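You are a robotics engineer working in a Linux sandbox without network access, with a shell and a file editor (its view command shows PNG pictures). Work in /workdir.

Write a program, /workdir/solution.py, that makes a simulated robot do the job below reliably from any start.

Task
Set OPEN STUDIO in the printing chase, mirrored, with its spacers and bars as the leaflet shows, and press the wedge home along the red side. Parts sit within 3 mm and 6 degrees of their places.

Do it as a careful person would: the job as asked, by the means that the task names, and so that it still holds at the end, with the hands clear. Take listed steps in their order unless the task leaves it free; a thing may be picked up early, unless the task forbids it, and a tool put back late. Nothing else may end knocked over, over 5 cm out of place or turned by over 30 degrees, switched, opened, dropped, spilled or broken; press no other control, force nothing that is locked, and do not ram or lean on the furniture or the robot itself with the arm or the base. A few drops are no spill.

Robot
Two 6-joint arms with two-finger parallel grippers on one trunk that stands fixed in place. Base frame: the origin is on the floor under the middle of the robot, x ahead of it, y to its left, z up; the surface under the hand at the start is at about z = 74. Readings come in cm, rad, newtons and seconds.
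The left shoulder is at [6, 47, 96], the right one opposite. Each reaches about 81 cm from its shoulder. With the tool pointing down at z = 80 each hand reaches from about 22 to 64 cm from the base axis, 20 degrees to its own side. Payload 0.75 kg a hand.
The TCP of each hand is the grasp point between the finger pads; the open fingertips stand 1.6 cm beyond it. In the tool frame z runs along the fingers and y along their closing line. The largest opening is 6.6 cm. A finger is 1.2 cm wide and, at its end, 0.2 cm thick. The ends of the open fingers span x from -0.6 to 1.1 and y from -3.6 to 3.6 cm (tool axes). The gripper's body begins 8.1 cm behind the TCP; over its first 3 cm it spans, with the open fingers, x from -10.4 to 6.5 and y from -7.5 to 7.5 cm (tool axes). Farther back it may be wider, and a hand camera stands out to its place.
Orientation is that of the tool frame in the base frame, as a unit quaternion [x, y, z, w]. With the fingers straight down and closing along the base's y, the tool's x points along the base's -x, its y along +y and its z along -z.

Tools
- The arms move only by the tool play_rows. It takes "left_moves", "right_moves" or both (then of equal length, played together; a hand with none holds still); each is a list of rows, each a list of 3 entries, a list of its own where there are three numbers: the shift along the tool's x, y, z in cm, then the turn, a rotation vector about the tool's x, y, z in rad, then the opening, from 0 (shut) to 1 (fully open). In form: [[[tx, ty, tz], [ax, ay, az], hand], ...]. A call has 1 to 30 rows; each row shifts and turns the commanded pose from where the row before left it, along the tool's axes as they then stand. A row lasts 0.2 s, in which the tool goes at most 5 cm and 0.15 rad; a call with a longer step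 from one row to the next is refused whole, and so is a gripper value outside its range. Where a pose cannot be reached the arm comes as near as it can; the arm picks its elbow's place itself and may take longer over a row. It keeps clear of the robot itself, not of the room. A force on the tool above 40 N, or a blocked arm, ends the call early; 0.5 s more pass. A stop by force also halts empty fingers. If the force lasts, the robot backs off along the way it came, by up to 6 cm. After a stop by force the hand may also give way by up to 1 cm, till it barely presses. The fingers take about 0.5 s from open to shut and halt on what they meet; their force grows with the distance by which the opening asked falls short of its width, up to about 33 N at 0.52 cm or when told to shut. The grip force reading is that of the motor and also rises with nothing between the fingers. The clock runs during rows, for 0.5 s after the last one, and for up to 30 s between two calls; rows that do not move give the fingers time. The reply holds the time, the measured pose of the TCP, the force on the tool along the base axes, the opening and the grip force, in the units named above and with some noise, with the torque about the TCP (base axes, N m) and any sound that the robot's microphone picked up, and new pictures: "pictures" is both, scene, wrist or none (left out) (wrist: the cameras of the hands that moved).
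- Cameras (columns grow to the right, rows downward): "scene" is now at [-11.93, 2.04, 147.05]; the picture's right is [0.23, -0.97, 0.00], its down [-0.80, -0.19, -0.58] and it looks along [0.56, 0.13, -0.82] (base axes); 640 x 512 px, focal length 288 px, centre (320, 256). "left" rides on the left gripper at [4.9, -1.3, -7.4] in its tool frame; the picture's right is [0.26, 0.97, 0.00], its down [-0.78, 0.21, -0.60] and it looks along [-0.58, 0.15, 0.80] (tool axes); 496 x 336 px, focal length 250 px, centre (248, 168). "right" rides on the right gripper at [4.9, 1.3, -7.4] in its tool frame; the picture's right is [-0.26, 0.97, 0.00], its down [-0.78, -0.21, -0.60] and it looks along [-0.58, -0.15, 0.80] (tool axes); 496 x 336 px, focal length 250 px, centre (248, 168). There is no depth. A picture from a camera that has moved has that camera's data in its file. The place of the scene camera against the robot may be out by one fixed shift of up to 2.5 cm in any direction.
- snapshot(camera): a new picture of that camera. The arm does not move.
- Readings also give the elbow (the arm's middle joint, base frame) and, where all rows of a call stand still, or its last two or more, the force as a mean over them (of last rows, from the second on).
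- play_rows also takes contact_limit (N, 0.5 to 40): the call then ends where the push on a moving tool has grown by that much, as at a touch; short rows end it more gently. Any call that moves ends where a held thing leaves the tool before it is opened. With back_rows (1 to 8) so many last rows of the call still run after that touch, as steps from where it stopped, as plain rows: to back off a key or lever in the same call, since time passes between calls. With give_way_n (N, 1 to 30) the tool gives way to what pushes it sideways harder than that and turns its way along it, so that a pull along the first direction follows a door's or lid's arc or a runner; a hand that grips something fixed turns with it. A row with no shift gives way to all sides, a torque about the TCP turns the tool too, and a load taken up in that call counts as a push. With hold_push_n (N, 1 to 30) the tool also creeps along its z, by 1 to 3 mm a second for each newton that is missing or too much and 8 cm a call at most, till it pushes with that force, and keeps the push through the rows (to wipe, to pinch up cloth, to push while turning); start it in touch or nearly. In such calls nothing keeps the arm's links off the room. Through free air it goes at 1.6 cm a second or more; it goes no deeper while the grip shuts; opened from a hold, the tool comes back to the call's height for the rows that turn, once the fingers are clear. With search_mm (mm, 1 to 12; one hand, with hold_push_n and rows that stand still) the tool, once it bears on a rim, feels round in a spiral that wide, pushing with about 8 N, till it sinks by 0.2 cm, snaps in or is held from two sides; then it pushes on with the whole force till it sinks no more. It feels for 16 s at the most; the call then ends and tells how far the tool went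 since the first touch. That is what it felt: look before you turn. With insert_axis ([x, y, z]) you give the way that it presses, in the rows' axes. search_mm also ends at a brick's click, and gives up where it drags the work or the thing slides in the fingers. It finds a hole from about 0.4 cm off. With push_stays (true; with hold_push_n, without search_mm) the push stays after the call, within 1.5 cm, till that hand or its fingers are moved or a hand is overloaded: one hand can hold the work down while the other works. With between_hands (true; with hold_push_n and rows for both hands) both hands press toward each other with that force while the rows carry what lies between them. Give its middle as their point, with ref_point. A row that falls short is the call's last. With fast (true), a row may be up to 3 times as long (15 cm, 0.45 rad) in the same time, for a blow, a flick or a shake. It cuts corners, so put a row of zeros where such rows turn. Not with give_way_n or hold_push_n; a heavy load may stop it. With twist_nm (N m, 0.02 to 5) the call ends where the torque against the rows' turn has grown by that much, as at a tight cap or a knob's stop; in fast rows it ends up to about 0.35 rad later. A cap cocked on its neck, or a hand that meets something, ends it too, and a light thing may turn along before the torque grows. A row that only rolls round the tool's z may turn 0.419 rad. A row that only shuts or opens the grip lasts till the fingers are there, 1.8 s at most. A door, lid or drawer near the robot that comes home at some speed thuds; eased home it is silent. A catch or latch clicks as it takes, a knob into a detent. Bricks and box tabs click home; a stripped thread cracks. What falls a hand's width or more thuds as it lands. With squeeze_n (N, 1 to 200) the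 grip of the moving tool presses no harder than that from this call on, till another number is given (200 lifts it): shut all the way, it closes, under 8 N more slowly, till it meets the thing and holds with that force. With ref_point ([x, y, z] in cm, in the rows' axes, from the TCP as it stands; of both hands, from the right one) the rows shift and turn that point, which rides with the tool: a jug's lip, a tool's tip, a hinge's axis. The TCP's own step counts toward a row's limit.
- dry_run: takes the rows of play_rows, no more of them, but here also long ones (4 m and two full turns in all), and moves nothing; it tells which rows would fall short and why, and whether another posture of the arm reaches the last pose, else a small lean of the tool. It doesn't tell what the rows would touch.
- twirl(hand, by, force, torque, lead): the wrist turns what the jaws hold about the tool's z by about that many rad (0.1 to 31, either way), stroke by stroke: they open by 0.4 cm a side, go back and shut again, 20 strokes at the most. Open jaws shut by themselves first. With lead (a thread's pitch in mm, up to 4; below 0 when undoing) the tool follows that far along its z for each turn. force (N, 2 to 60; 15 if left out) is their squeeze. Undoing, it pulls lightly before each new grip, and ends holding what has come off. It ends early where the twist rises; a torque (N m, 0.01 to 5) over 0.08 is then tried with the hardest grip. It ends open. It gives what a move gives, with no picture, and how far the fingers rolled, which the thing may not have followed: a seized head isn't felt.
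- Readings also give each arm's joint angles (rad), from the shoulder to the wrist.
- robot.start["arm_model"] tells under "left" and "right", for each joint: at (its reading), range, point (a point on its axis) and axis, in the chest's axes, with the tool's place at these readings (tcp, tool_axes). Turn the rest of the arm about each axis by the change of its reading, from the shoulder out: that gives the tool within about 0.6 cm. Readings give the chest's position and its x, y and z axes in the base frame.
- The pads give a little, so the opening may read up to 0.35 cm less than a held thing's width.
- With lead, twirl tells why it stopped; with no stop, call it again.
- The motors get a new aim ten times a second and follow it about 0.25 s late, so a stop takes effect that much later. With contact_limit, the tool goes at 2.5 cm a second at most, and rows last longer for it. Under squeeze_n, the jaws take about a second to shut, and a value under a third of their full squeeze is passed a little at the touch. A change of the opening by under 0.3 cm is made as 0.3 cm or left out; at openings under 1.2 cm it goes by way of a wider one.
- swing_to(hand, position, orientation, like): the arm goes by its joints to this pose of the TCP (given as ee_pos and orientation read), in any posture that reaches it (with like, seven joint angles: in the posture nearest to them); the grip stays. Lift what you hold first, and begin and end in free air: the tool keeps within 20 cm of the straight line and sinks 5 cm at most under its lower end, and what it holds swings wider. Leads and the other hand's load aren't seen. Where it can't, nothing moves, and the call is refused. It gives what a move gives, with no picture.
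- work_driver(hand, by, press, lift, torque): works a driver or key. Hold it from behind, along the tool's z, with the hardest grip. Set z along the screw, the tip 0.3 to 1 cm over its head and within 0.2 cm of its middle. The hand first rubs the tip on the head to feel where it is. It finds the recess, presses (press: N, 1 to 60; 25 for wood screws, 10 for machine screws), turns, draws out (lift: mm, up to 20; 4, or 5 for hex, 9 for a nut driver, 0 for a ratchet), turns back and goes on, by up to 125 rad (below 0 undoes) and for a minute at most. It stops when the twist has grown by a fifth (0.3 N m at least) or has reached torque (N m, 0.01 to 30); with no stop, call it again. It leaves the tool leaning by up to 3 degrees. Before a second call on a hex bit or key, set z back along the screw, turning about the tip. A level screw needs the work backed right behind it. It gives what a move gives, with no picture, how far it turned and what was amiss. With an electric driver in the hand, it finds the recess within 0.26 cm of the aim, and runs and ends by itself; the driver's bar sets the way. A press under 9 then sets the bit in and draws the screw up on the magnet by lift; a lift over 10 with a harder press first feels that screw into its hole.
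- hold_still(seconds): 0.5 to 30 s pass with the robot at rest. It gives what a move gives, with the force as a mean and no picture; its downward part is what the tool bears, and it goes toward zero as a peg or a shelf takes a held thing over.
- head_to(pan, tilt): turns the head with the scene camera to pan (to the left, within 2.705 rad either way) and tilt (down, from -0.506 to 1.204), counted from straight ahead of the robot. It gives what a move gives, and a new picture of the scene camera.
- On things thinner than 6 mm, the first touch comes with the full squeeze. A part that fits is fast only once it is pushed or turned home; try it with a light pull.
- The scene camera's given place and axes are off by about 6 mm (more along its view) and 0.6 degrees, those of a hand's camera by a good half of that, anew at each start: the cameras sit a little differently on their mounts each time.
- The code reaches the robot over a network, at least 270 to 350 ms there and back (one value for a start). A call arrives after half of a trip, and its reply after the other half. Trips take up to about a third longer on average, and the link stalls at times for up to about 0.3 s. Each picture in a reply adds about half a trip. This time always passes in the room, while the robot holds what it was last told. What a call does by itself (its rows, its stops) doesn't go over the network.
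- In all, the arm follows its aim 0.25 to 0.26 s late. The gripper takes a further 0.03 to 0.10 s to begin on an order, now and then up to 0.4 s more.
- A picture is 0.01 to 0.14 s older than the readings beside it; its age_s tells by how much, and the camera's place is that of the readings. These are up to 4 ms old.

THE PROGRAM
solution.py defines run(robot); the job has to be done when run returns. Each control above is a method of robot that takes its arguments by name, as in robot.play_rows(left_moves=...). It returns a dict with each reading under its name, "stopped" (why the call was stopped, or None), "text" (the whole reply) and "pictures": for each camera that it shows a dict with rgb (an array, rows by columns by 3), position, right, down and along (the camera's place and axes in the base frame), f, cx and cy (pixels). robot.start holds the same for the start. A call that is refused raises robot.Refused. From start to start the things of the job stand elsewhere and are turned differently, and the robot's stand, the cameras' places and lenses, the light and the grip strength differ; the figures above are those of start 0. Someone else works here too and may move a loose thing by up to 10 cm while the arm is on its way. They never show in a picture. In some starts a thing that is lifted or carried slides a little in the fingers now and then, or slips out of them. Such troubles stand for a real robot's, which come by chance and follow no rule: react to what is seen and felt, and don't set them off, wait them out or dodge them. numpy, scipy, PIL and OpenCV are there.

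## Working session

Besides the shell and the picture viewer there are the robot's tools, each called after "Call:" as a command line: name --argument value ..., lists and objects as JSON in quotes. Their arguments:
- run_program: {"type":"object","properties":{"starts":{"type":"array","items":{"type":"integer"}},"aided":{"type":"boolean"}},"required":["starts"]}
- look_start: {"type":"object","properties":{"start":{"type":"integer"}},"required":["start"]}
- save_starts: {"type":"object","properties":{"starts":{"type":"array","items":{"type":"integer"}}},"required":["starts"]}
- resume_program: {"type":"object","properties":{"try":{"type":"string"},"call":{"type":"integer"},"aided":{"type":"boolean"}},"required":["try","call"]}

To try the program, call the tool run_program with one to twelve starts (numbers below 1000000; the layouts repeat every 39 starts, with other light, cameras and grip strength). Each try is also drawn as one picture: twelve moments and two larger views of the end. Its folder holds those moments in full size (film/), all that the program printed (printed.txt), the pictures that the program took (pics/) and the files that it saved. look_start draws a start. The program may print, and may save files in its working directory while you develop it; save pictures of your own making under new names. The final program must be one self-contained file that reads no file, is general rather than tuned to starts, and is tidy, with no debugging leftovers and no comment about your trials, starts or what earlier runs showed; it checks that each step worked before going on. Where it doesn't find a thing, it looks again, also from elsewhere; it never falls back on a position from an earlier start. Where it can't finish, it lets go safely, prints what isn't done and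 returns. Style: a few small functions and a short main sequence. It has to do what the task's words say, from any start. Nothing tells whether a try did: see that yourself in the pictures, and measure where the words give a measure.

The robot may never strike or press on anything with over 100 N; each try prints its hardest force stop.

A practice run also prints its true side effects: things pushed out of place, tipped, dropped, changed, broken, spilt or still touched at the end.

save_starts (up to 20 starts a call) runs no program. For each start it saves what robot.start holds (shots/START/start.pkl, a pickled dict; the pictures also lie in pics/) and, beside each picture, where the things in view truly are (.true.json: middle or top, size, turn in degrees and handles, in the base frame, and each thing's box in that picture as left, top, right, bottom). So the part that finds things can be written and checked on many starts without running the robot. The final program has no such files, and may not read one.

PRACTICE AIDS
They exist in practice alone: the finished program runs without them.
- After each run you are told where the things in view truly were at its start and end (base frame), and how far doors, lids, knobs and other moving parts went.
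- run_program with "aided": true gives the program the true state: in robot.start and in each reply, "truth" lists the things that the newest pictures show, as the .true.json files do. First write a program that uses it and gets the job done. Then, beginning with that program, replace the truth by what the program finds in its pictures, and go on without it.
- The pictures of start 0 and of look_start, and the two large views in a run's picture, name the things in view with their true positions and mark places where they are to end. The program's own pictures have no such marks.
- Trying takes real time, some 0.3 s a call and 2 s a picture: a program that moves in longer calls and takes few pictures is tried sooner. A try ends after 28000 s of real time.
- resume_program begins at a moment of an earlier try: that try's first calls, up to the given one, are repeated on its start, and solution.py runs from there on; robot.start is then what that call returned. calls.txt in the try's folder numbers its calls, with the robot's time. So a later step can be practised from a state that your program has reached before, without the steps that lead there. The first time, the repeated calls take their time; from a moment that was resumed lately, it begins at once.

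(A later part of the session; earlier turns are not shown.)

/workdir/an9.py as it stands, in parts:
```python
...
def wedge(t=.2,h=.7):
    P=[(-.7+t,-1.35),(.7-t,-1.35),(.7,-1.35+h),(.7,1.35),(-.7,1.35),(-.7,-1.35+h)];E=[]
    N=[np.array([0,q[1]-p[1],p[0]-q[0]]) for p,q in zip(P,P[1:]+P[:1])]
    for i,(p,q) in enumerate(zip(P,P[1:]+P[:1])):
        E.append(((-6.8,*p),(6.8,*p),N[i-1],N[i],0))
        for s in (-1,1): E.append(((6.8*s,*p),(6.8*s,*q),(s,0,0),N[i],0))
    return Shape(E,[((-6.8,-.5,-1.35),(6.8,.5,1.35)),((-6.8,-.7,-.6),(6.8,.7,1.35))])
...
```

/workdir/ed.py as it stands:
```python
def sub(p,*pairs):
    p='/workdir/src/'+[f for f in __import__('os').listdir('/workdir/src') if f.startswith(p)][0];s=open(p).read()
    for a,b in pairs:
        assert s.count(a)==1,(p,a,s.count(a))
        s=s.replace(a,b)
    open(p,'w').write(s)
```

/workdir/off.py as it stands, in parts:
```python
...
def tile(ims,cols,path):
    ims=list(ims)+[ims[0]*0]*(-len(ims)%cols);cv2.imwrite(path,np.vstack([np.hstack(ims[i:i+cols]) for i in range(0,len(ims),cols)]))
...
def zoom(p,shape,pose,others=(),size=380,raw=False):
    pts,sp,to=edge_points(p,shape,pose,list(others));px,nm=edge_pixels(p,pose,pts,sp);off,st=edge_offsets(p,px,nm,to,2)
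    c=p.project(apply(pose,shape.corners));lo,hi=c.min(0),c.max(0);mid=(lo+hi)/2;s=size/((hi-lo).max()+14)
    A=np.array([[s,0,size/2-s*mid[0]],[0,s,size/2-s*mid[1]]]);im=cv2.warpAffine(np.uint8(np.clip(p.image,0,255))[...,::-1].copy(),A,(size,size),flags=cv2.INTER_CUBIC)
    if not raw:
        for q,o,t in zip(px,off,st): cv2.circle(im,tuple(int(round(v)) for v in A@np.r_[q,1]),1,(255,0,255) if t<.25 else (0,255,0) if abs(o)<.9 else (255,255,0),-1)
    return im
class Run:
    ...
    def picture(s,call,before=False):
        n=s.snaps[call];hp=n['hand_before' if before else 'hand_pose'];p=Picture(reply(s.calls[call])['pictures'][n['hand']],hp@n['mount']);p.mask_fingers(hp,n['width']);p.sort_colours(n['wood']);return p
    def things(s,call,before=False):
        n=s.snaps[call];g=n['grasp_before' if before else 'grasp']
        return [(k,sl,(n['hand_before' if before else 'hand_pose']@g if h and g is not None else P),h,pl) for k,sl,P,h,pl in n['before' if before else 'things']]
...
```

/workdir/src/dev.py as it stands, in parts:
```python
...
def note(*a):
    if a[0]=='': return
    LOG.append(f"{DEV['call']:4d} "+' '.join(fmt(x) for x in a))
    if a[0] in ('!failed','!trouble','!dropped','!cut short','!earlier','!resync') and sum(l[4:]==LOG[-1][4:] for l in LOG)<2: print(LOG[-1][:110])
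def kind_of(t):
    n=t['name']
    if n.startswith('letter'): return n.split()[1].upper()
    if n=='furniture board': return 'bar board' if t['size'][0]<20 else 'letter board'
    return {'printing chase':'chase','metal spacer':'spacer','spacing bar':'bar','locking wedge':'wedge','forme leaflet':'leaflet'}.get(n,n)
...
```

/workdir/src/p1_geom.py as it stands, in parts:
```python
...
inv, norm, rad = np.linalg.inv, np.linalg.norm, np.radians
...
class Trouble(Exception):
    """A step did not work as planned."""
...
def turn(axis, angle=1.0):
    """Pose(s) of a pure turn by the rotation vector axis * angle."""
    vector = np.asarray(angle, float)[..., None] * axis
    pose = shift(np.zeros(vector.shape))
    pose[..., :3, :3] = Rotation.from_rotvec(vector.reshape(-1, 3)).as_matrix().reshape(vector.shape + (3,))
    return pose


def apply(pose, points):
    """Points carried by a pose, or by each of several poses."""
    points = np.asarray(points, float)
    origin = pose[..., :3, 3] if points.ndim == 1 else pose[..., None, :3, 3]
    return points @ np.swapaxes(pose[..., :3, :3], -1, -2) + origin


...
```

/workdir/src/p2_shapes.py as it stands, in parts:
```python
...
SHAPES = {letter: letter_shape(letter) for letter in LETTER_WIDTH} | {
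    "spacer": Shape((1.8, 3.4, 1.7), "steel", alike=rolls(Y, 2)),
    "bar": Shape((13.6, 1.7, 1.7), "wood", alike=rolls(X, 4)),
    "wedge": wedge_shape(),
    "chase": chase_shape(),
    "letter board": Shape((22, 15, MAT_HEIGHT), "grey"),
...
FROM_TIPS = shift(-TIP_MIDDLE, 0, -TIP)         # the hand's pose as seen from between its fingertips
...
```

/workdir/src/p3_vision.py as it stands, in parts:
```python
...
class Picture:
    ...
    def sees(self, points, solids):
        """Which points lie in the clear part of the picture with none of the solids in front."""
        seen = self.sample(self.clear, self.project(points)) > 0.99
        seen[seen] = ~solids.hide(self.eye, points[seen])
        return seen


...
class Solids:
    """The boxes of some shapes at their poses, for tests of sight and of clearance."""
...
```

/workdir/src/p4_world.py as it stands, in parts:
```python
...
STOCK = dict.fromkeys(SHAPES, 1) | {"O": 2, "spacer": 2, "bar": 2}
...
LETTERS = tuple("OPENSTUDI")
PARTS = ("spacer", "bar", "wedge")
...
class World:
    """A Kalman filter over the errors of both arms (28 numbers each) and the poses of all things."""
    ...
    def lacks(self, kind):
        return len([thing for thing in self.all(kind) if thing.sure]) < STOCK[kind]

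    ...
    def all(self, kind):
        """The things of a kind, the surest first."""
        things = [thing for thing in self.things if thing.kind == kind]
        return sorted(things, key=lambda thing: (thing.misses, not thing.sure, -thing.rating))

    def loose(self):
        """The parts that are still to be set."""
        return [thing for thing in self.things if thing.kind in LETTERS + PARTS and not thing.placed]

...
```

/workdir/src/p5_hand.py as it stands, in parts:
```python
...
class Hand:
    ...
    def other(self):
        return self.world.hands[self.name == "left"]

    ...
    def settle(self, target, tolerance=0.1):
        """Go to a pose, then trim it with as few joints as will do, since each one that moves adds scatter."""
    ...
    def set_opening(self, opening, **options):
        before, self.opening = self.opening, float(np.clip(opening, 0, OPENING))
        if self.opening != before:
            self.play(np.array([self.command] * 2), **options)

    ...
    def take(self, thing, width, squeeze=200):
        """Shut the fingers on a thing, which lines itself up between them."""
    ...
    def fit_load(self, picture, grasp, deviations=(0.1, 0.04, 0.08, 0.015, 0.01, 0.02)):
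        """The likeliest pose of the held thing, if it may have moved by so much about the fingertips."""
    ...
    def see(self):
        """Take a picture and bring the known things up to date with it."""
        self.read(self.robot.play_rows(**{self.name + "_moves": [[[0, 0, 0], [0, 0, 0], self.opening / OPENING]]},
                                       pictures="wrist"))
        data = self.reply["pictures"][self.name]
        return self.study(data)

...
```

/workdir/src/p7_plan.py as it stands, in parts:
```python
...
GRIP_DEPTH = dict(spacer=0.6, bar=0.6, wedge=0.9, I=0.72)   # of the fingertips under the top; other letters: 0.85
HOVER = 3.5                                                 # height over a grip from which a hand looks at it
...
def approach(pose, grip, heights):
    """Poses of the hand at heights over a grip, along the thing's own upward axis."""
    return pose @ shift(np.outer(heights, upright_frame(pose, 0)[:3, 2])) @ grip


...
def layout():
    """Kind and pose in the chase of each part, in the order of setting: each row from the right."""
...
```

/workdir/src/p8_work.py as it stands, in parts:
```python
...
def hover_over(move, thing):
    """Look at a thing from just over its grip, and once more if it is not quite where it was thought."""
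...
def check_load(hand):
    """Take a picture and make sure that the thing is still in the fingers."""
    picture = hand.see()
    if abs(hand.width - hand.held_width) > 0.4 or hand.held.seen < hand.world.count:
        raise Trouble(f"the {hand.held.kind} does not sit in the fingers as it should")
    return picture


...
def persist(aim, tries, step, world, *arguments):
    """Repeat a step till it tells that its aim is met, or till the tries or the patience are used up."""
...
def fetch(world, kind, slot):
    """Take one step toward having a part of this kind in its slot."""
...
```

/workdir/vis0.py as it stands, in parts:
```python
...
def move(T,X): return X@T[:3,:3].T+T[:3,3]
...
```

View /workdir/v/a.png

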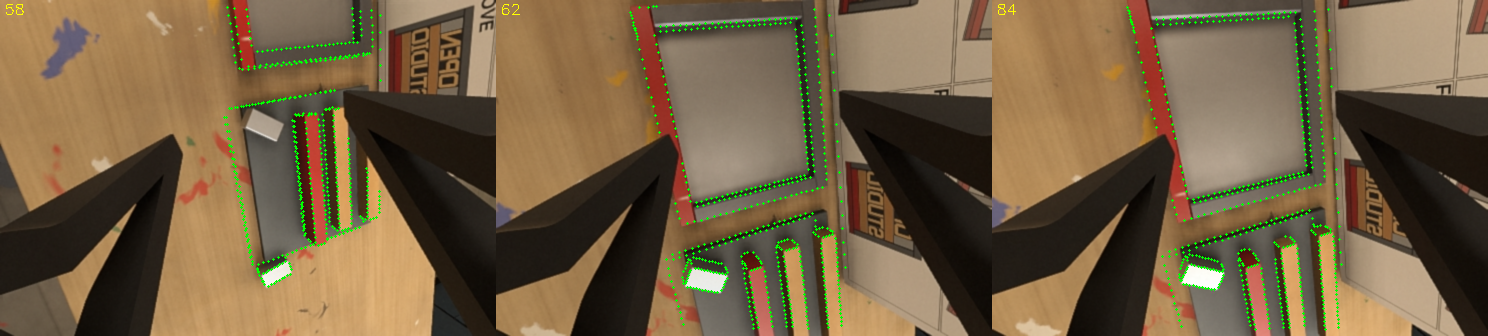

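```bash
cd /workdir && PYTHONPATH=. python3 - <<'E'
from ed import sub
sub('p4',('''        """Drop the things that no longer show, and more spacers, bars or wedges than there are."""
        surplus = [thing for kind in PARTS if not self.lacks(kind) for thing in self.all(kind)[STOCK[kind]:]]
''','''        """Drop the things that no longer show, and the doubtful finds of which enough are known."""
        surplus = [thing for kind in PARTS if not self.lacks(kind) for thing in self.all(kind)[STOCK[kind]:]]
        if not any(self.lacks(kind) for kind in LETTERS):
            surplus += [thing for thing in self.things if thing.fallen and not thing.sure]
'''),('''    def discover(self, hand, picture, spots):
''','''    def doubt(self):
        """Count a setback against the part being worked on; after several it is forgotten, to be sought anew."""
        if self.focus in self.loose() and not any(hand.held for hand in self.hands):
            self.focus.setbacks += 1
            if self.focus.setbacks > 2:
                self.things.remove(self.focus)

    def discover(self, hand, picture, spots):
'''),('''        self.sightings = 0
        self.rating = 0 ''','''        self.sightings = self.setbacks = 0
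        self.rating = 0 '''))
sub('p5',('thing.held, thing.placed, thing.failures = True, False, []','thing.held, thing.placed, thing.failures, thing.setbacks = True, False, [], 0'))
sub('p8',('''        if len(thing.failures) > 2 and not hand.other.held:     # it may have been misread, so it is sought anew
            world.things.remove(thing)
''',''),('''    hand, world = move.hand, move.hand.world
    hover_over(move, thing)
''','''    hand, world = move.hand, move.hand.world
    hover_over(move, thing)
'''),('''            cause = trouble
''','''            cause = trouble
            world.doubt()
'''))
E
for r in 111 150; do echo == $r; grep '!\|pushed\|eased\| take \| load ' runs/045_start$r/log.txt | awk '$1>=575' | grep -v press | cut -c1-170 | grep -A200 -m1 handover | head -48; done
```

```text
== 111
 580 !handover (40.66,-26.87,75.53 y85.8 t97.7) right 3.31 (4.15,1.58,0.00 y-0.0 t90.0) (28.00,-17.60,78.50 y-139.3 t35.0)
 586 take wedge#20 2.70 2.66 (-4.28,0.02,1.58 y0.0 t90.0)
 590 load wedge#20 [s0.77 n124 (27.89,-17.60,78.40 y-139.3 t36.0)] [ 0.01 -0.03  0.03  0.01  0.   -0.  ]
 590 !foot 0.77 0.78
 590 !taking (27.89,-17.60,78.40 y-139.3 t36.0) left 1.13 (-2.60,0.00,2.04 y-0.0 t180.0)
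 600 take wedge#20 1.40 1.29 (2.69,-0.30,1.84 y0.1 t179.3)
 605 load wedge#20 [s0.86 n31 (32.18,-1.07,78.56 y-90.7 t5.6)] [-0.07 -0.08 -0.07 -0.04 -0.   -0.02]
 616 pushed (-0.63,-5.21,1.93 y0.1 t5.0) [0.5, -4.1, -0.7]
 617 pushed (-0.52,-4.96,1.19 y0.5 t0.5) [-6.2, 13.0, 9.2]
 618 eased (-0.48,-4.98,1.23 y0.4 t0.2) [3.7, -9.4, -0.4]
 624 !examine wedge#20 0.65 0.75 [-0.53  0.18 -0.08  0.02  0.46 -0.  ]
 624 !set wedge#20 left 1.13 [-0.18 -0.6  -0.1  -0.46  0.    0.  ] True true(-0.0,-0.2,0.0 y0 t180) ch[37.8, -1.9]-93
 624 !earlier wedge#20 0 [-0.18 -0.6  -0.1  -0.46  0.    0.  ]
 624 !stage wedge#20 (31.82,-1.18,75.63 y-92.3 t26.4) right 8.71 (28.50,-22.17,75.45 y87.7 t0.0)
 636 take wedge#20 1.40 1.26 (0.30,-0.28,2.42 y179.9 t155.3)
 640 load wedge#20 [s0.97 n31 (28.56,-22.01,78.50 y88.2 t5.5)] [-0.08 -0.12  0.4   0.09 -0.04 -0.  ]
 653 take wedge#20 1.40 1.29 (0.48,0.10,2.07 y-179.9 t179.7)
 657 load wedge#20 [s0.76 n28 (32.40,-1.29,78.78 y-92.1 t5.2)] [0.   0.05 0.06 0.01 0.   0.  ]
 661 pushed (0.28,-5.23,1.99 y0.6 t5.5) [5.1, 10.3, -2.9]
 662 pushed (0.14,-5.12,1.07 y0.0 t0.4) [-4.8, -8.0, 1.7]
 663 eased (0.20,-5.24,0.91 y0.2 t0.5) [4.5, 8.8, -3.3]
 669 !examine wedge#20 0.65 0.75 [-0.48  0.03 -0.04  0.01  0.46  0.  ]
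 669 !set wedge#20 right 0.30 [ 0.01 -0.57 -0.07 -0.45 -0.    0.  ] True true(0.1,-0.2,0.0 y0 t180) ch[37.8, -1.9]-93
 669 !earlier wedge#20 0 [ 0.01 -0.57 -0.07 -0.45 -0.    0.  ]
 669 !stage wedge#20 (31.71,-1.28,75.67 y-92.2 t26.2) right 8.54 (28.50,-22.17,75.45 y87.7 t0.0)
 675 take wedge#20 1.40 1.29 (0.38,-0.32,2.25 y179.7 t154.8)
 677 !cut short stopped in row 30 (right hand): the held thing left the tool; the commanded pose is now the measured one []
 677 !trouble the right arm was stopped: stopped in row 30 (right hand): the held thing left the tool; the commanded pose is now the measured one 
 677 !dropped wedge#20 (30.34,-15.86,79.36 y35.1 t0.7)
 684 !handover (31.05,-18.14,75.34 y-124.2 t94.1) right 1.45 (4.15,1.58,0.00 y-0.0 t90.0) (28.00,-17.48,78.50 y-139.2 t35.0)
 693 take wedge#20 2.70 2.59 (-4.13,0.06,1.55 y-0.1 t90.3)
 697 load wedge#20 [s0.73 n116 (27.75,-17.24,78.60 y-140.1 t34.5)] [-0.02  0.02  0.02 -0.01 -0.02  0.01]
 697 !foot 0.71 0.61
 697 !taking (27.75,-17.25,78.60 y-140.1 t34.5) left 1.10 (-2.60,0.00,2.04 y-0.0 t180.0)
 708 take wedge#20 1.40 1.29 (2.50,0.09,2.05 y-0.2 t179.6)
 713 load wedge#20 [s0.91 n30 (31.90,-1.14,78.57 y-92.3 t5.4)] [ 0.02  0.02 -0.16 -0.    0.01 -0.01]
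 719 pushed (-0.33,-5.23,1.97 y-0.0 t5.3) [4.7, -10.5, -4.6]
 720 pushed (-0.21,-5.16,1.13 y0.0 t0.0) [-4.6, 8.7, 2.6]
 721 eased (-0.25,-5.15,1.16 y-0.0 t0.3) [5.3, -11.7, -3.4]
 727 !examine wedge#20 0.84 0.89 [-0.07 -0.02  0.17  0.01  0.01  0.01]
 727 !set wedge#20 left 1.10 [ 0.01 -0.11  0.04 -0.   -0.   -0.  ] True true(0.1,-0.2,0.2 y0 t0) ch[37.8, -1.9]-93
 739 !heard snap
 745 !examine wedge#20 0.97 0.98 [ 0.05 -0.01  0.08  0.   -0.03  0.  ]
 747 !chase (37.25,-1.48,74.81 y-92.4 t0.4) (41.19,-1.17,74.78 y-92.0 t0.3)
 770 !chase (42.02,-1.62,74.78 y-90.8 t0.3) (41.19,-1.17,74.78 y-92.0 t0.3)
== 150
 631 !handover (41.72,-26.70,75.49 y85.7 t97.3) right 2.17 (-5.43,1.33,0.00 y22.5 t90.0) (28.00,-17.03,78.50 y160.7 t35.0)
 640 take wedge#18 2.70 2.64 (4.43,-0.08,3.36 y0.2 t90.1)
 644 load wedge#18 [s0.69 n41 (28.06,-17.33,78.40 y160.6 t35.8)] [ 0.06 -0.02 -0.09  0.    0.    0.  ]
 644 !foot 0.77 0.76
 644 !taking (28.06,-17.33,78.40 y160.6 t35.8) left 1.28 (2.11,0.00,2.07 y-0.0 t172.5)
 657 take wedge#18 1.40 1.28 (-1.83,-0.04,2.30 y0.1 t173.0)
 663 load wedge#18 [s0.88 n35 (32.12,-0.75,78.95 y85.8 t6.1)] [-0.08 -0.04 -0.11 -0.01 -0.01  0.01]
 673 pushed (-0.38,-5.19,2.21 y-180.0 t5.7) [1.1, -3.4, 0.5]
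 674 pushed (0.05,-4.73,2.03 y-180.0 t0.9) [-5.9, 10.3, 13.0]
 675 eased (0.06,-4.81,2.06 y179.8 t1.1) [3.8, -8.8, -0.3]
 681 !examine wedge#18 0.47 0.52 [-0.9   0.4   0.05 -0.01  0.01  0.08]
 681 !set wedge#18 left 1.28 [-0.   -0.2   0.05  0.   -0.   -0.  ] False true(-0.8,-1.7,0.6 y4 t90) ch[36.9, -1.6]-94
 681 !earlier wedge#18 2 [-0.   -0.2   0.05  0.   -0.   -0.  ]
 702 !trouble the left hand has met something 
 704 !trouble the wedge is not where it was 
 706 !handover (29.00,0.18,74.77 y86.9 t85.1) None 1000 None None
 706 !stage wedge#18 (29.00,0.18,74.77 y86.9 t85.1) None 1000 None
 706 !drag wedge#18 (29.00,0.18,74.77 y86.9 t85.1) [-1.13  1.27  0.  ]
 720 !trouble the wedge lay too awkwardly to be passed on 
 720 !handover (28.85,0.57,74.70 y86.4 t86.3) None 1000 None None
 720 !stage wedge#18 (28.85,0.57,74.70 y86.4 t86.3) None 1000 None
 720 !drag wedge#18 (28.85,0.57,74.70 y86.4 t86.3) [-0.9   0.44  0.  ]
 734 !trouble the wedge lay too awkwardly to be passed on 
 734 !handover (28.15,0.94,74.72 y86.1 t88.6) None 1000 None None
 734 !stage wedge#18 (28.15,0.94,74.72 y86.1 t88.6) None 1000 None
 734 !drag wedge#18 (28.15,0.94,74.72 y86.1 t88.6) [-0.33  0.95  0.  ]
 745 !trouble the wedge lay too awkwardly to be passed on 
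 745 !handover (28.07,1.21,74.75 y86.0 t88.5) left 8.03 (-4.43,1.62,-0.02 y-15.5 t86.3) (33.00,15.01,78.50 y-19.0 t35.0)
 747 !trouble no room for the fingers beside the wedge 
 747 !handover (28.06,1.11,74.70 y86.1 t90.0) None 1000 None None
 747 !stage wedge#18 (28.06,1.11,74.70 y86.1 t90.0) left 51.71 (28.50,19.96,74.80 y-93.9 t90.0)
 754 take wedge#18 2.70 2.60 (-4.11,-0.07,2.74 y1.5 t82.7)
 758 load wedge#18 [s0.79 n139 (28.01,20.25,78.13 y-93.8 t90.2)] [ 0.08 -0.01 -0.08  0.02  0.   -0.  ]
 764 !trouble the wedge lay too awkwardly to be passed on 
 764 !handover (28.29,20.03,74.65 y-94.0 t89.0) left 1.33 (4.15,1.58,0.00 y-0.0 t90.0) (28.00,15.02,78.50 y-4.0 t35.0)
 774 take wedge#18 2.70 2.58 (-4.20,-0.02,1.62 y0.3 t90.5)
 778 load wedge#18 [s0.82 n115 (27.87,14.94,78.28 y-3.4 t35.1)] [-0.02  0.05  0.05 -0.01 -0.01 -0.01]
 778 !foot 0.82 0.69
 778 !taking (27.87,14.94,78.28 y-3.4 t35.1) right 0.80 (-2.39,0.00,2.07 y-0.0 t172.5)
 786 take wedge#18 1.40 1.28 (2.63,-0.02,1.75 y0.2 t172.9)
 792 load wedge#18 [s0.99 n29 (32.19,-0.57,78.86 y-93.0 t4.7)] [ 0.06  0.   -0.06 -0.01  0.01 -0.01]
 799 pushed (0.27,-5.29,2.11 y0.6 t5.7) [4.4, 11.1, -3.5]
 800 pushed (0.09,-5.16,1.20 y0.4 t0.1) [-5.4, -7.3, 1.7]
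 801 eased (0.14,-5.26,1.06 y0.4 t0.3) [5.2, 11.1, -3.3]
 807 !examine wedge#18 0.90 0.93 [ 0.02 -0.03  0.18 -0.01 -0.03 -0.  ]
 807 !set wedge#18 right 0.80 [-0.04 -0.22  0.08  0.    0.    0.  ] True true(-0.0,-0.2,0.2 y0 t0) ch[36.9, -1.6]-94
 818 !heard snap
 824 !examine wedge#18 0.95 0.95 [-0.   -0.01  0.05  0.    0.02 -0.  ]
```

```bash
cd /workdir && grep -n -A16 "def wedge_shape" src/p2_shapes.py | cut -c1-150; grep -h "!foot" runs/04[1-5]*/log.txt | awk '{printf "%s/%s ",$3,$4}'; echo; cat > an87.py <<'E'
from off import *
ims=[]
for n,last in (('045_start111',605),('045_start150',663)):
    r=Run(n);cs=[]
    for c in sorted(r.snaps):
        if c>last: break
        p=r.picture(c);W=[P for k,s,P,h,pl in r.things(c) if k=='wedge']
        if W and p.sees(apply(W[0],SHAPES['wedge'].corners*.9),Solids([])).mean()>.4 and norm(W[0][:3,3]-p.eye)<26: cs.append((c,p,W[0]))
    for c,p,P in cs[:2]+cs[-4:]:
        im=zoom(p,SHAPES['wedge'],P,size=250,raw=True);cv2.putText(im,str(c),(4,14),0,.5,(0,255,255),1);ims.append(im)
tile(ims,6,'v/a.png')
E
python3 an87.py
```

```text
98:def wedge_shape():
99-    """A tall bar that tapers at its foot."""
100-    profile = [(-0.5, -1.35), (0.5, -1.35), (0.7, -0.7), (0.7, 1.35), (-0.7, 1.35), (-0.7, -0.7)]
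101-    edges = [(*np.roll(edge[:4], 1, 1), 1) for edge in prism_edges(profile, -6.8, 6.8)]
102-    boxes = [((-6.8, -0.5, -1.35), (6.8, 0.5, 1.35)), ((-6.8, -0.7, -0.7), (6.8, 0.7, 1.35))]
103-    return Shape((13.6, 1.4, 2.7), "red", edges, boxes)
104-
105-
106-def chase_shape():
107-    """A floor and four walls, chamfered inside; the red wall is at -y."""
108-    (a, b), (c, d), chamfer = INNER + 1.2, INNER, 0.2
109-    lip, foot = loop_edges(rectangle(c, d)[::-1], RIM - chamfer), loop_edges(rectangle(c, d), FLOOR)
110-    red = [(*lip[2][:3], Y, 1), (lip[2][1], lip[2][0], Y, Z, 0), (*foot[0][:4], -1)]
111-    edges = prism_edges(rectangle(a, b), -RIM, RIM) + lip[:2] + lip[3:] + foot[1:] + red
112-    boxes = [((-a, -b, -RIM), (a, b, FLOOR))]
113-    for c, d, top in ((c, d, RIM - chamfer), (c + chamfer, d + chamfer, RIM)):
114-        boxes += [((-a, -b, -RIM), (-c, b, top)), ((c, -b, -RIM), (a, b, top)),
0.86/0.71 0.86/0.72 0.86/0.69 0.85/0.69 0.80/0.83 0.85/0.72 0.79/0.63 0.81/0.64 0.77/0.64 0.75/0.81 0.86/0.75 0.86/0.68 0.77/0.62 0.77/0.69 0.77/0.63 0.83/0.65 0.72/0.67 0.85/0.75 0.74/0.63 0.82/0.65 0.77/0.78 0.71/0.61 0.81/0.64 0.87/0.67 0.81/0.71 0.77/0.76 0.82/0.69 
```

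View /workdir/v/a.png

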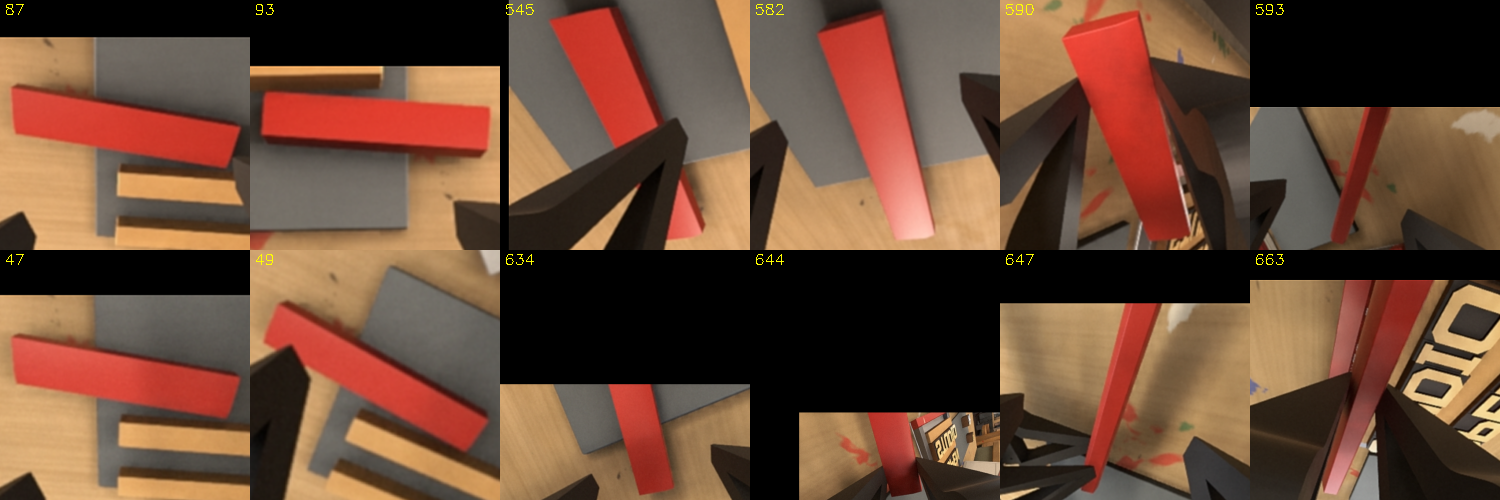

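```bash
cd /workdir && PYTHONPATH=. python3 - <<'E'
from ed import sub
sub('p8',('''    hover, *way = approach(thing.pose, move.grip, (HOVER, 1.5, 0))
    try:
        for pose in way:
            hand.settle(pose, 0.12)
        hand.take(thing, move.width, squeeze)
''','''    hover, near, grip = approach(thing.pose, move.grip, (HOVER, 1.5, 0))
    try:
        hand.settle(near, 0.12)
        if hand.other.held is thing:
            check_foot(move, thing)
        hand.settle(grip, 0.12)
        hand.take(thing, move.width, squeeze)
'''),('''    hand, world = move.hand, move.hand.world
    hover_over(move, thing)
''','''    hand, world = move.hand, move.hand.world
    hover_over(move, thing)
'''),('''def check_foot(hand, picture):
    """Make sure which side of a wedge is its narrow foot; that shows best while it is held by one end."""
    reversed_grasp, hand.held.detail = hand.grasp @ turn(X, np.pi), np.inf
    note("!foot", hand.fit_load(picture, hand.grasp).score, hand.fit_load(picture, reversed_grasp).score)
    if hand.fit_load(picture, reversed_grasp).score > hand.fit_load(picture, hand.grasp).score + 0.03:
        hand.grasp = reversed_grasp
        raise Trouble("the wedge has its foot on the other side")
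''','''def check_foot(move, wedge):
    """Pinch the very edge of a wedge that the other hand holds out, for its narrow foot looks much like its top."""
    hand, opening, narrow = move.hand, move.hand.opening, 0
    wedge.detail = np.inf
    for pose in approach(wedge.pose, move.grip, GRIP_DEPTH["wedge"] - np.array([0.15, 0.3, 0.45, 0.6])):
        hand.settle(pose)
        hand.set_opening(0, squeeze_n=10)
        width = hand.width
        note("!foot", width, inv(wedge.pose) @ hand.pose @ inv(FROM_TIPS))
        hand.set_opening(opening)
        narrow += width > 0.7
        if width > TOP_FELT:
            return
        if narrow > 1:
            hand.other.grasp = hand.other.grasp @ turn(X, np.pi)
            raise Trouble("the wedge has its foot on the other side")
'''),('    check_foot(giver, check_load(giver))\n','    check_load(giver)\n'),
('''    picture = hand.see()
    if abs(hand.width - hand.held_width) > 0.4 or hand.held.seen < hand.world.count:
        raise Trouble(f"the {hand.held.kind} does not sit in the fingers as it should")
    return picture
''','''    hand.see()
    if abs(hand.width - hand.held_width) > 0.4 or hand.held.seen < hand.world.count:
        raise Trouble(f"the {hand.held.kind} does not sit in the fingers as it should")
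'''),('PATIENCE = 150 ','TOP_FELT = 1.27                                     # least opening on the wedge\'s top in a light pinch\nPATIENCE = 150 '))
E
cat > e14.py <<'E'
def check_foot(move,wedge):
    hand,opening=move.hand,move.hand.opening;wedge.detail=np.inf;W=[]
    T=[t['tilt'] for t in DEV['truth'] if kind_of(t)=='wedge']
    for d in (0,.15,.3,.45,.6,.9):
        hand.settle(approach(wedge.pose,move.grip,[.9-d])[0]);hand.set_opening(0,squeeze_n=10)
        W.append(f"{1.35-(inv(wedge.pose)@hand.pose@inv(FROM_TIPS))[2,3]:.2f}:{hand.width:.2f}");hand.set_opening(opening)
    print('tilt',T,*W);DEV['n']=DEV.get('n',0)+1
    hand.other.grasp=hand.other.grasp@turn(X,np.pi);raise Trouble('flip')
def step(world):
    if DEV.get('n',0)>=4: return True
    return fetch(world,*layout()[-1])
def run(robot):
    world=World(robot)
    persist("find",3,survey,world);persist("draw",12,draw_chase,world)
    persist("feel",12,step,world)
E
python3 build.py dev e14.py
```

```text
2412 lines
```

Call:
run_program --starts '[111,150,118,121,155]' --aided true

```text
start 111: the program ran to its end; ended at 1063 s after 383 calls; force stops 0; side effects: none; picture: runs/046_start111/film.png
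truly, at the start (base frame, cm): printing chase middle [42.2, -1.5, 74.8], turned -92.0 degrees; metal spacer middle [33.7, -16.7, 75.4], turned -87.0 degrees; letter o block middle [45.4, 20.4, 76.0], turned 117.0 degrees; letter p block middle [38.5, 11.9, 76.0], turned -90.0 degrees; letter e block middle [43.8, 13.1, 76.0], turned -167.0 degrees; letter n block middle [40.6, 36.4, 75.2], turned -6.0 degrees; metal spacer middle [30.9, -23.5, 74.8], turned 49.0 degrees; spacing bar middle [48.4, -20.7, 75.6], turned -90.0 degrees; letter s block middle [38.5, 26.7, 76.0], turned -90.0 degrees; letter t block middle [51.2, 24.1, 75.2], turned -171.0 degrees; letter u block middle [38.7, 16.4, 76.0], turned 57.0 degrees; letter d block middle [32.1, 37.0, 75.2], turned -55.0 degrees; letter i block middle [55.8, 23.5, 75.2], turned -178.0 degrees; letter o block middle [32.7, 16.1, 75.6], turned -38.0 degrees; spacing bar middle [44.3, -20.7, 75.6], turned -90.0 degrees; locking wedge middle [40.9, -27.1, 75.5], turned -95.0 degrees
truly, at the end (base frame, cm): printing chase middle [38.0, -1.7, 74.8], turned -94.0 degrees; metal spacer middle [33.7, -16.7, 75.4], turned -87.0 degrees; letter o block middle [45.4, 20.4, 76.0], turned 117.0 degrees; letter p block middle [38.5, 11.9, 76.0], turned -90.0 degrees; letter e block middle [43.8, 13.1, 76.0], turned -167.0 degrees; letter n block middle [40.6, 36.4, 75.2], turned -6.0 degrees; metal spacer middle [30.9, -23.5, 74.8], turned 49.0 degrees; spacing bar middle [48.4, -20.7, 75.6], turned -90.0 degrees; letter s block middle [38.5, 26.7, 76.0], turned -90.0 degrees; letter t block middle [51.2, 24.1, 75.2], turned -171.0 degrees; letter u block middle [38.7, 16.4, 76.0], turned 57.0 degrees; letter d block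 middle [32.1, 37.0, 75.2], turned -55.0 degrees; letter i block middle [55.8, 23.5, 75.2], turned -178.0 degrees; letter o block middle [32.7, 16.1, 75.6], turned -38.0 degrees; spacing bar middle [44.3, -20.7, 75.6], turned -90.0 degrees; locking wedge middle [26.0, -1.3, 74.7], turned 93.0 degrees
 111 !cut short stopped in row 4 (right hand): the held thing left the tool; the commanded pose is now the mea
 111 !trouble the right arm was stopped: stopped in row 4 (right hand): the held thing left the tool; the comm
 111 !dropped wedge#18 (40.12,-27.05,78.89 y92.1 t108.5)
 124 !trouble the right arm finds no clear way 
 135 !trouble the wedge lies otherwise than it seemed 
tilt [34] -0.03:1.33 0.14:1.33 0.44:1.33 0.30:1.33 0.59:1.33 0.95:1.37
 177 !trouble flip 
tilt [150] 0.08:1.33 0.16:1.33 0.38:1.33 0.48:1.33 0.73:1.33 0.99:1.37
tilt [28] 0.07:1.33 0.21:1.37 0.38:1.33 0.56:1.37 0.62:1.41 0.90:1.41
 312 !trouble the wedge lay too awkwardly to be passed on 
Traceback (most recent call last):
  File "solution.py", line 2356, in run
    try: _run(rec)
         ~~~~^^^^^
  File "solution.py", line 2320, in run
    persist("feel",12,step,world)
    ~~~~~~~^^^^^^^^^^^^^^^^^^^^^^
  File "solution.py", line 1989, in persist
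    raise Trouble(f"could not {aim} ({cause})")
<run_path>.Trouble: could not feel (the wedge lay too awkwardly to be passed on)

calls 384 pics 78 real 1293s cpu 190s clock 1063

start 150: the program ran to its end; ended at 573 s after 216 calls; force stops 0; side effects: none; picture: runs/046_start150/film.png
truly, at the start (base frame, cm): printing chase middle [42.2, -1.5, 74.8], turned -92.0 degrees; metal spacer middle [33.7, -16.7, 75.4], turned -87.0 degrees; letter o block middle [45.4, 20.4, 76.0], turned 117.0 degrees; letter p block middle [38.5, 11.9, 76.0], turned -90.0 degrees; letter e block middle [43.8, 13.1, 76.0], turned -167.0 degrees; letter n block middle [40.6, 36.4, 75.2], turned -6.0 degrees; metal spacer middle [30.9, -23.5, 74.8], turned 49.0 degrees; spacing bar middle [48.4, -20.7, 75.6], turned -90.0 degrees; letter s block middle [38.5, 26.7, 76.0], turned -90.0 degrees; letter t block middle [51.2, 24.1, 75.2], turned -171.0 degrees; letter u block middle [38.7, 16.4, 76.0], turned 57.0 degrees; letter d block middle [32.1, 37.0, 75.2], turned -55.0 degrees; letter i block middle [55.8, 23.5, 75.2], turned -178.0 degrees; letter o block middle [32.7, 16.1, 75.6], turned -38.0 degrees; spacing bar middle [44.3, -20.7, 75.6], turned -90.0 degrees; locking wedge middle [40.9, -27.1, 75.5], turned -95.0 degrees
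truly, at the end (base frame, cm): printing chase middle [37.4, -1.5, 74.8], turned -93.0 degrees; metal spacer middle [33.7, -16.7, 75.4], turned -87.0 degrees; letter o block middle [45.4, 20.4, 76.0], turned 117.0 degrees; letter p block middle [38.5, 11.9, 76.0], turned -90.0 degrees; letter e block middle [43.8, 13.1, 76.0], turned -167.0 degrees; letter n block middle [40.6, 36.4, 75.2], turned -6.0 degrees; metal spacer middle [30.6, -23.8, 74.8], turned 38.0 degrees; spacing bar middle [48.4, -20.7, 75.6], turned -90.0 degrees; letter s block middle [38.5, 26.7, 76.0], turned -90.0 degrees; letter t block middle [51.2, 24.1, 75.2], turned -171.0 degrees; letter u block middle [38.7, 16.4, 76.0], turned 57.0 degrees; letter d block middle [32.1, 37.0, 75.2], turned -55.0 degrees; letter i block middle [55.8, 23.5, 75.2], turned -178.0 degrees; letter o block middle [32.7, 16.1, 75.6], turned -38.0 degrees; spacing bar middle [44.3, -20.7, 75.6], turned -90.0 degrees; locking wedge middle [32.2, -2.3, 76.4], turned 87.0 degrees
tilt [34] 0.11:1.32 0.08:1.32 0.30:1.36 0.43:1.36 0.74:1.36 0.92:1.34
 117 !trouble flip 
 143 !trouble the wedge lay too awkwardly to be passed on 
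 154 !cut short stopped in row 1 (right hand): the held thing left the tool; the commanded pose is now the mea
 154 !trouble the right arm was stopped: stopped in row 1 (right hand): the held thing left the tool; the comm
 154 !dropped wedge#19 (30.14,-17.12,80.21 y-38.9 t50.2)
 171 !trouble the fingers missed the wedge 
Traceback (most recent call last):
  File "solution.py", line 2356, in run
    try: _run(rec)
         ~~~~^^^^^
  File "solution.py", line 2320, in run
    persist("feel",12,step,world)
    ~~~~~~~^^^^^^^^^^^^^^^^^^^^^^
  File "solution.py", line 1989, in persist
    raise Trouble(f"could not {aim} ({cause})")
<run_path>.Trouble: could not feel (the fingers missed the wedge)

calls 217 pics 50 real 666s cpu 81s clock 573

start 118: the program ran to its end; ended at 910 s after 394 calls; force stops 0; side effects: none; picture: runs/046_start118/film.png
truly, at the start (base frame, cm): printing chase middle [52.2, 14.0, 74.8], turned -90.0 degrees; metal spacer middle [46.2, -1.7, 75.6], turned 0.0 degrees; letter o block middle [55.9, 37.0, 76.0], turned -90.0 degrees; letter p block middle [50.6, 25.5, 76.0], turned 92.0 degrees; letter e block middle [66.7, 41.9, 75.2], turned 27.0 degrees; letter n block middle [43.7, 51.7, 75.2], turned -68.0 degrees; metal spacer middle [41.0, -13.1, 74.8], turned -35.0 degrees; spacing bar middle [58.4, -5.7, 75.6], turned -90.0 degrees; letter s block middle [33.1, 30.4, 75.2], turned -123.0 degrees; letter t block middle [55.9, 26.8, 76.0], turned -90.0 degrees; letter u block middle [42.7, 29.6, 75.2], turned -23.0 degrees; letter d block middle [55.9, 45.4, 76.0], turned -90.0 degrees; letter i block middle [55.9, 33.6, 76.0], turned -90.0 degrees; letter o block middle [48.5, 30.5, 76.0], turned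 -90.0 degrees; spacing bar middle [54.3, -5.7, 75.6], turned -90.0 degrees; locking wedge middle [45.0, -7.3, 75.5], turned -179.0 degrees
truly, at the end (base frame, cm): printing chase middle [36.6, 14.1, 74.8], turned -90.0 degrees; metal spacer middle [46.2, -1.7, 75.6], turned 0.0 degrees; letter o block middle [55.9, 37.0, 76.0], turned -90.0 degrees; letter p block middle [50.6, 25.5, 76.0], turned 92.0 degrees; letter e block middle [66.7, 41.9, 75.2], turned 27.0 degrees; letter n block middle [43.7, 51.7, 75.2], turned -68.0 degrees; metal spacer middle [41.0, -13.1, 74.8], turned -35.0 degrees; spacing bar middle [58.4, -5.7, 75.6], turned -90.0 degrees; letter s block middle [33.1, 30.4, 75.2], turned -123.0 degrees; letter t block middle [55.9, 26.8, 76.0], turned -90.0 degrees; letter u block middle [42.7, 29.6, 75.2], turned -23.0 degrees; letter d block middle [55.9, 45.4, 76.0], turned -90.0 degrees; letter i block middle [55.9, 33.6, 76.0], turned -90.0 degrees; letter o block middle [48.5, 30.5, 76.0], turned -90.0 degrees; spacing bar middle [54.3, -5.7, 75.6], turned -90.0 degrees; locking wedge middle [34.0, -6.8, 74.7], turned -90.0 degrees
tilt [35] -0.00:1.35 0.17:1.35 0.25:1.35 0.39:1.35 0.45:1.35 0.86:1.35
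 138 !trouble flip 
 160 !trouble the wedge does not sit in the fingers as it should 
 186 !trouble no room for the fingers beside the wedge 
tilt [145] -0.10:0.00 0.13:0.96 0.29:1.09 0.40:1.22 0.57:1.35 1.07:1.35
tilt [34] 0.05:1.35 0.15:1.35 0.26:1.35 0.36:1.35 0.52:1.39 0.84:1.39
tilt [145] 0.01:0.96 0.13:1.02 0.21:1.16 0.34:1.29 0.58:1.35 0.86:1.35
calls 395 pics 56 real 1117s cpu 69s clock 909

start 121: the program ran to its end; ended at 745 s after 321 calls; force stops 0; side effects: none; picture: runs/046_start121/film.png
truly, at the start (base frame, cm): printing chase middle [52.2, 4.1, 74.8], turned -88.0 degrees; metal spacer middle [46.2, -11.7, 75.6], turned 0.0 degrees; letter o block middle [55.9, 27.0, 76.0], turned -90.0 degrees; letter p block middle [39.2, 18.0, 75.2], turned -73.0 degrees; letter e block middle [65.9, 30.3, 75.2], turned 17.0 degrees; letter n block middle [34.2, 36.9, 75.2], turned -30.0 degrees; metal spacer middle [43.9, -20.6, 75.4], turned -149.0 degrees; spacing bar middle [58.4, -15.7, 75.6], turned -90.0 degrees; letter s block middle [48.5, 31.7, 76.0], turned -90.0 degrees; letter t block middle [55.9, 16.9, 76.0], turned -90.0 degrees; letter u block middle [45.3, 22.3, 76.0], turned 37.0 degrees; letter d block middle [55.1, 36.7, 76.0], turned 159.0 degrees; letter i block middle [50.5, 17.3, 76.0], turned 174.0 degrees; letter o block middle [43.6, 28.6, 75.6], turned -90.0 degrees; spacing bar middle [54.3, -15.7, 75.6], turned -90.0 degrees; locking wedge middle [50.0, -19.7, 75.5], turned 88.0 degrees
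truly, at the end (base frame, cm): printing chase middle [36.4, 4.1, 74.8], turned -89.0 degrees; metal spacer middle [46.2, -11.7, 75.6], turned 0.0 degrees; letter o block middle [55.9, 27.0, 76.0], turned -90.0 degrees; letter p block middle [39.2, 18.0, 75.2], turned -73.0 degrees; letter e block middle [65.9, 30.3, 75.2], turned 17.0 degrees; letter n block middle [34.2, 36.9, 75.2], turned -30.0 degrees; metal spacer middle [43.9, -20.6, 75.4], turned -149.0 degrees; spacing bar middle [58.4, -15.7, 75.6], turned -90.0 degrees; letter s block middle [48.5, 31.7, 76.0], turned -90.0 degrees; letter t block middle [55.9, 16.9, 76.0], turned -90.0 degrees; letter u block middle [45.3, 22.3, 76.0], turned 37.0 degrees; letter d block middle [55.1, 36.7, 76.0], turned 159.0 degrees; letter i block middle [50.5, 17.3, 76.0], turned 174.0 degrees; letter o block middle [43.6, 28.6, 75.6], turned -90.0 degrees; spacing bar middle [54.3, -15.7, 75.6], turned -90.0 degrees; locking wedge middle [33.8, -13.5, 74.7], turned -135.0 degrees
tilt [38] -0.09:1.37 0.11:1.37 0.34:1.37 0.44:1.37 0.64:1.37 0.99:1.37
 138 !trouble flip 
tilt [145] 0.05:1.22 0.09:1.22 0.29:1.37 0.36:1.33 0.59:1.37 0.97:1.37
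tilt [35] -0.06:1.33 0.21:1.37 0.33:1.37 0.36:1.37 0.60:1.33 1.06:1.37
tilt [145] -0.01:0.94 0.07:1.01 0.17:1.15 0.40:1.30 0.68:1.37 0.86:1.37
calls 322 pics 46 real 898s cpu 55s clock 744

start 155: the program ran to its end; ended at 757 s after 317 calls; force stops 0; side effects: none; picture: runs/046_start155/film.png
truly, at the start (base frame, cm): printing chase middle [47.2, 4.0, 74.8], turned -90.0 degrees; metal spacer middle [41.2, -11.7, 75.6], turned 0.0 degrees; letter o block middle [50.9, 27.0, 76.0], turned -90.0 degrees; letter p block middle [43.5, 16.9, 76.0], turned -90.0 degrees; letter e block middle [50.9, 20.5, 76.0], turned -90.0 degrees; letter n block middle [44.8, 41.3, 75.2], turned 14.0 degrees; metal spacer middle [34.8, -13.5, 74.8], turned 9.0 degrees; spacing bar middle [53.4, -15.7, 75.6], turned -90.0 degrees; letter s block middle [31.2, 28.2, 75.2], turned 167.0 degrees; letter t block middle [61.5, 30.3, 75.2], turned 75.0 degrees; letter u block middle [43.5, 24.2, 76.0], turned -90.0 degrees; letter d block middle [41.3, 34.1, 76.0], turned -33.0 degrees; letter i block middle [50.1, 16.8, 76.0], turned -99.0 degrees; letter o block middle [43.5, 20.5, 76.0], turned -90.0 degrees; spacing bar middle [49.3, -15.7, 75.6], turned -90.0 degrees; locking wedge middle [41.3, -25.6, 75.0], turned 0.0 degrees
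truly, at the end (base frame, cm): printing chase middle [37.0, 3.8, 74.8], turned -90.0 degrees; metal spacer middle [41.2, -11.7, 75.6], turned 0.0 degrees; letter o block middle [50.9, 27.0, 76.0], turned -90.0 degrees; letter p block middle [43.5, 16.9, 76.0], turned -90.0 degrees; letter e block middle [50.9, 20.5, 76.0], turned -90.0 degrees; letter n block middle [44.8, 41.3, 75.2], turned 14.0 degrees; metal spacer middle [34.8, -13.5, 74.8], turned 9.0 degrees; spacing bar middle [53.4, -15.7, 75.6], turned -90.0 degrees; letter s block middle [31.2, 28.2, 75.2], turned 167.0 degrees; letter t block middle [61.5, 30.3, 75.2], turned 75.0 degrees; letter u block middle [43.5, 24.2, 76.0], turned -90.0 degrees; letter d block middle [41.3, 34.1, 76.0], turned -33.0 degrees; letter i block middle [50.1, 16.8, 76.0], turned -99.0 degrees; letter o block middle [43.5, 20.5, 76.0], turned -90.0 degrees; spacing bar middle [49.3, -15.7, 75.6], turned -90.0 degrees; locking wedge middle [28.8, -16.8, 74.7], turned -45.0 degrees
tilt [37] -0.01:1.37 0.16:1.33 0.32:1.37 0.48:1.37 0.64:1.37 0.82:1.37
 133 !trouble flip 
tilt [145] -0.09:1.08 0.09:1.19 0.29:1.33 0.52:1.33 0.57:1.33 0.84:1.33
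tilt [34] 0.14:0.07 0.09:0.00 0.31:1.37 0.40:1.37 0.61:1.37 0.87:1.37
tilt [145] 0.07:1.19 0.23:1.33 0.31:1.37 0.60:1.37 0.63:1.37 0.95:1.37
calls 318 pics 51 real 925s cpu 63s clock 757
```

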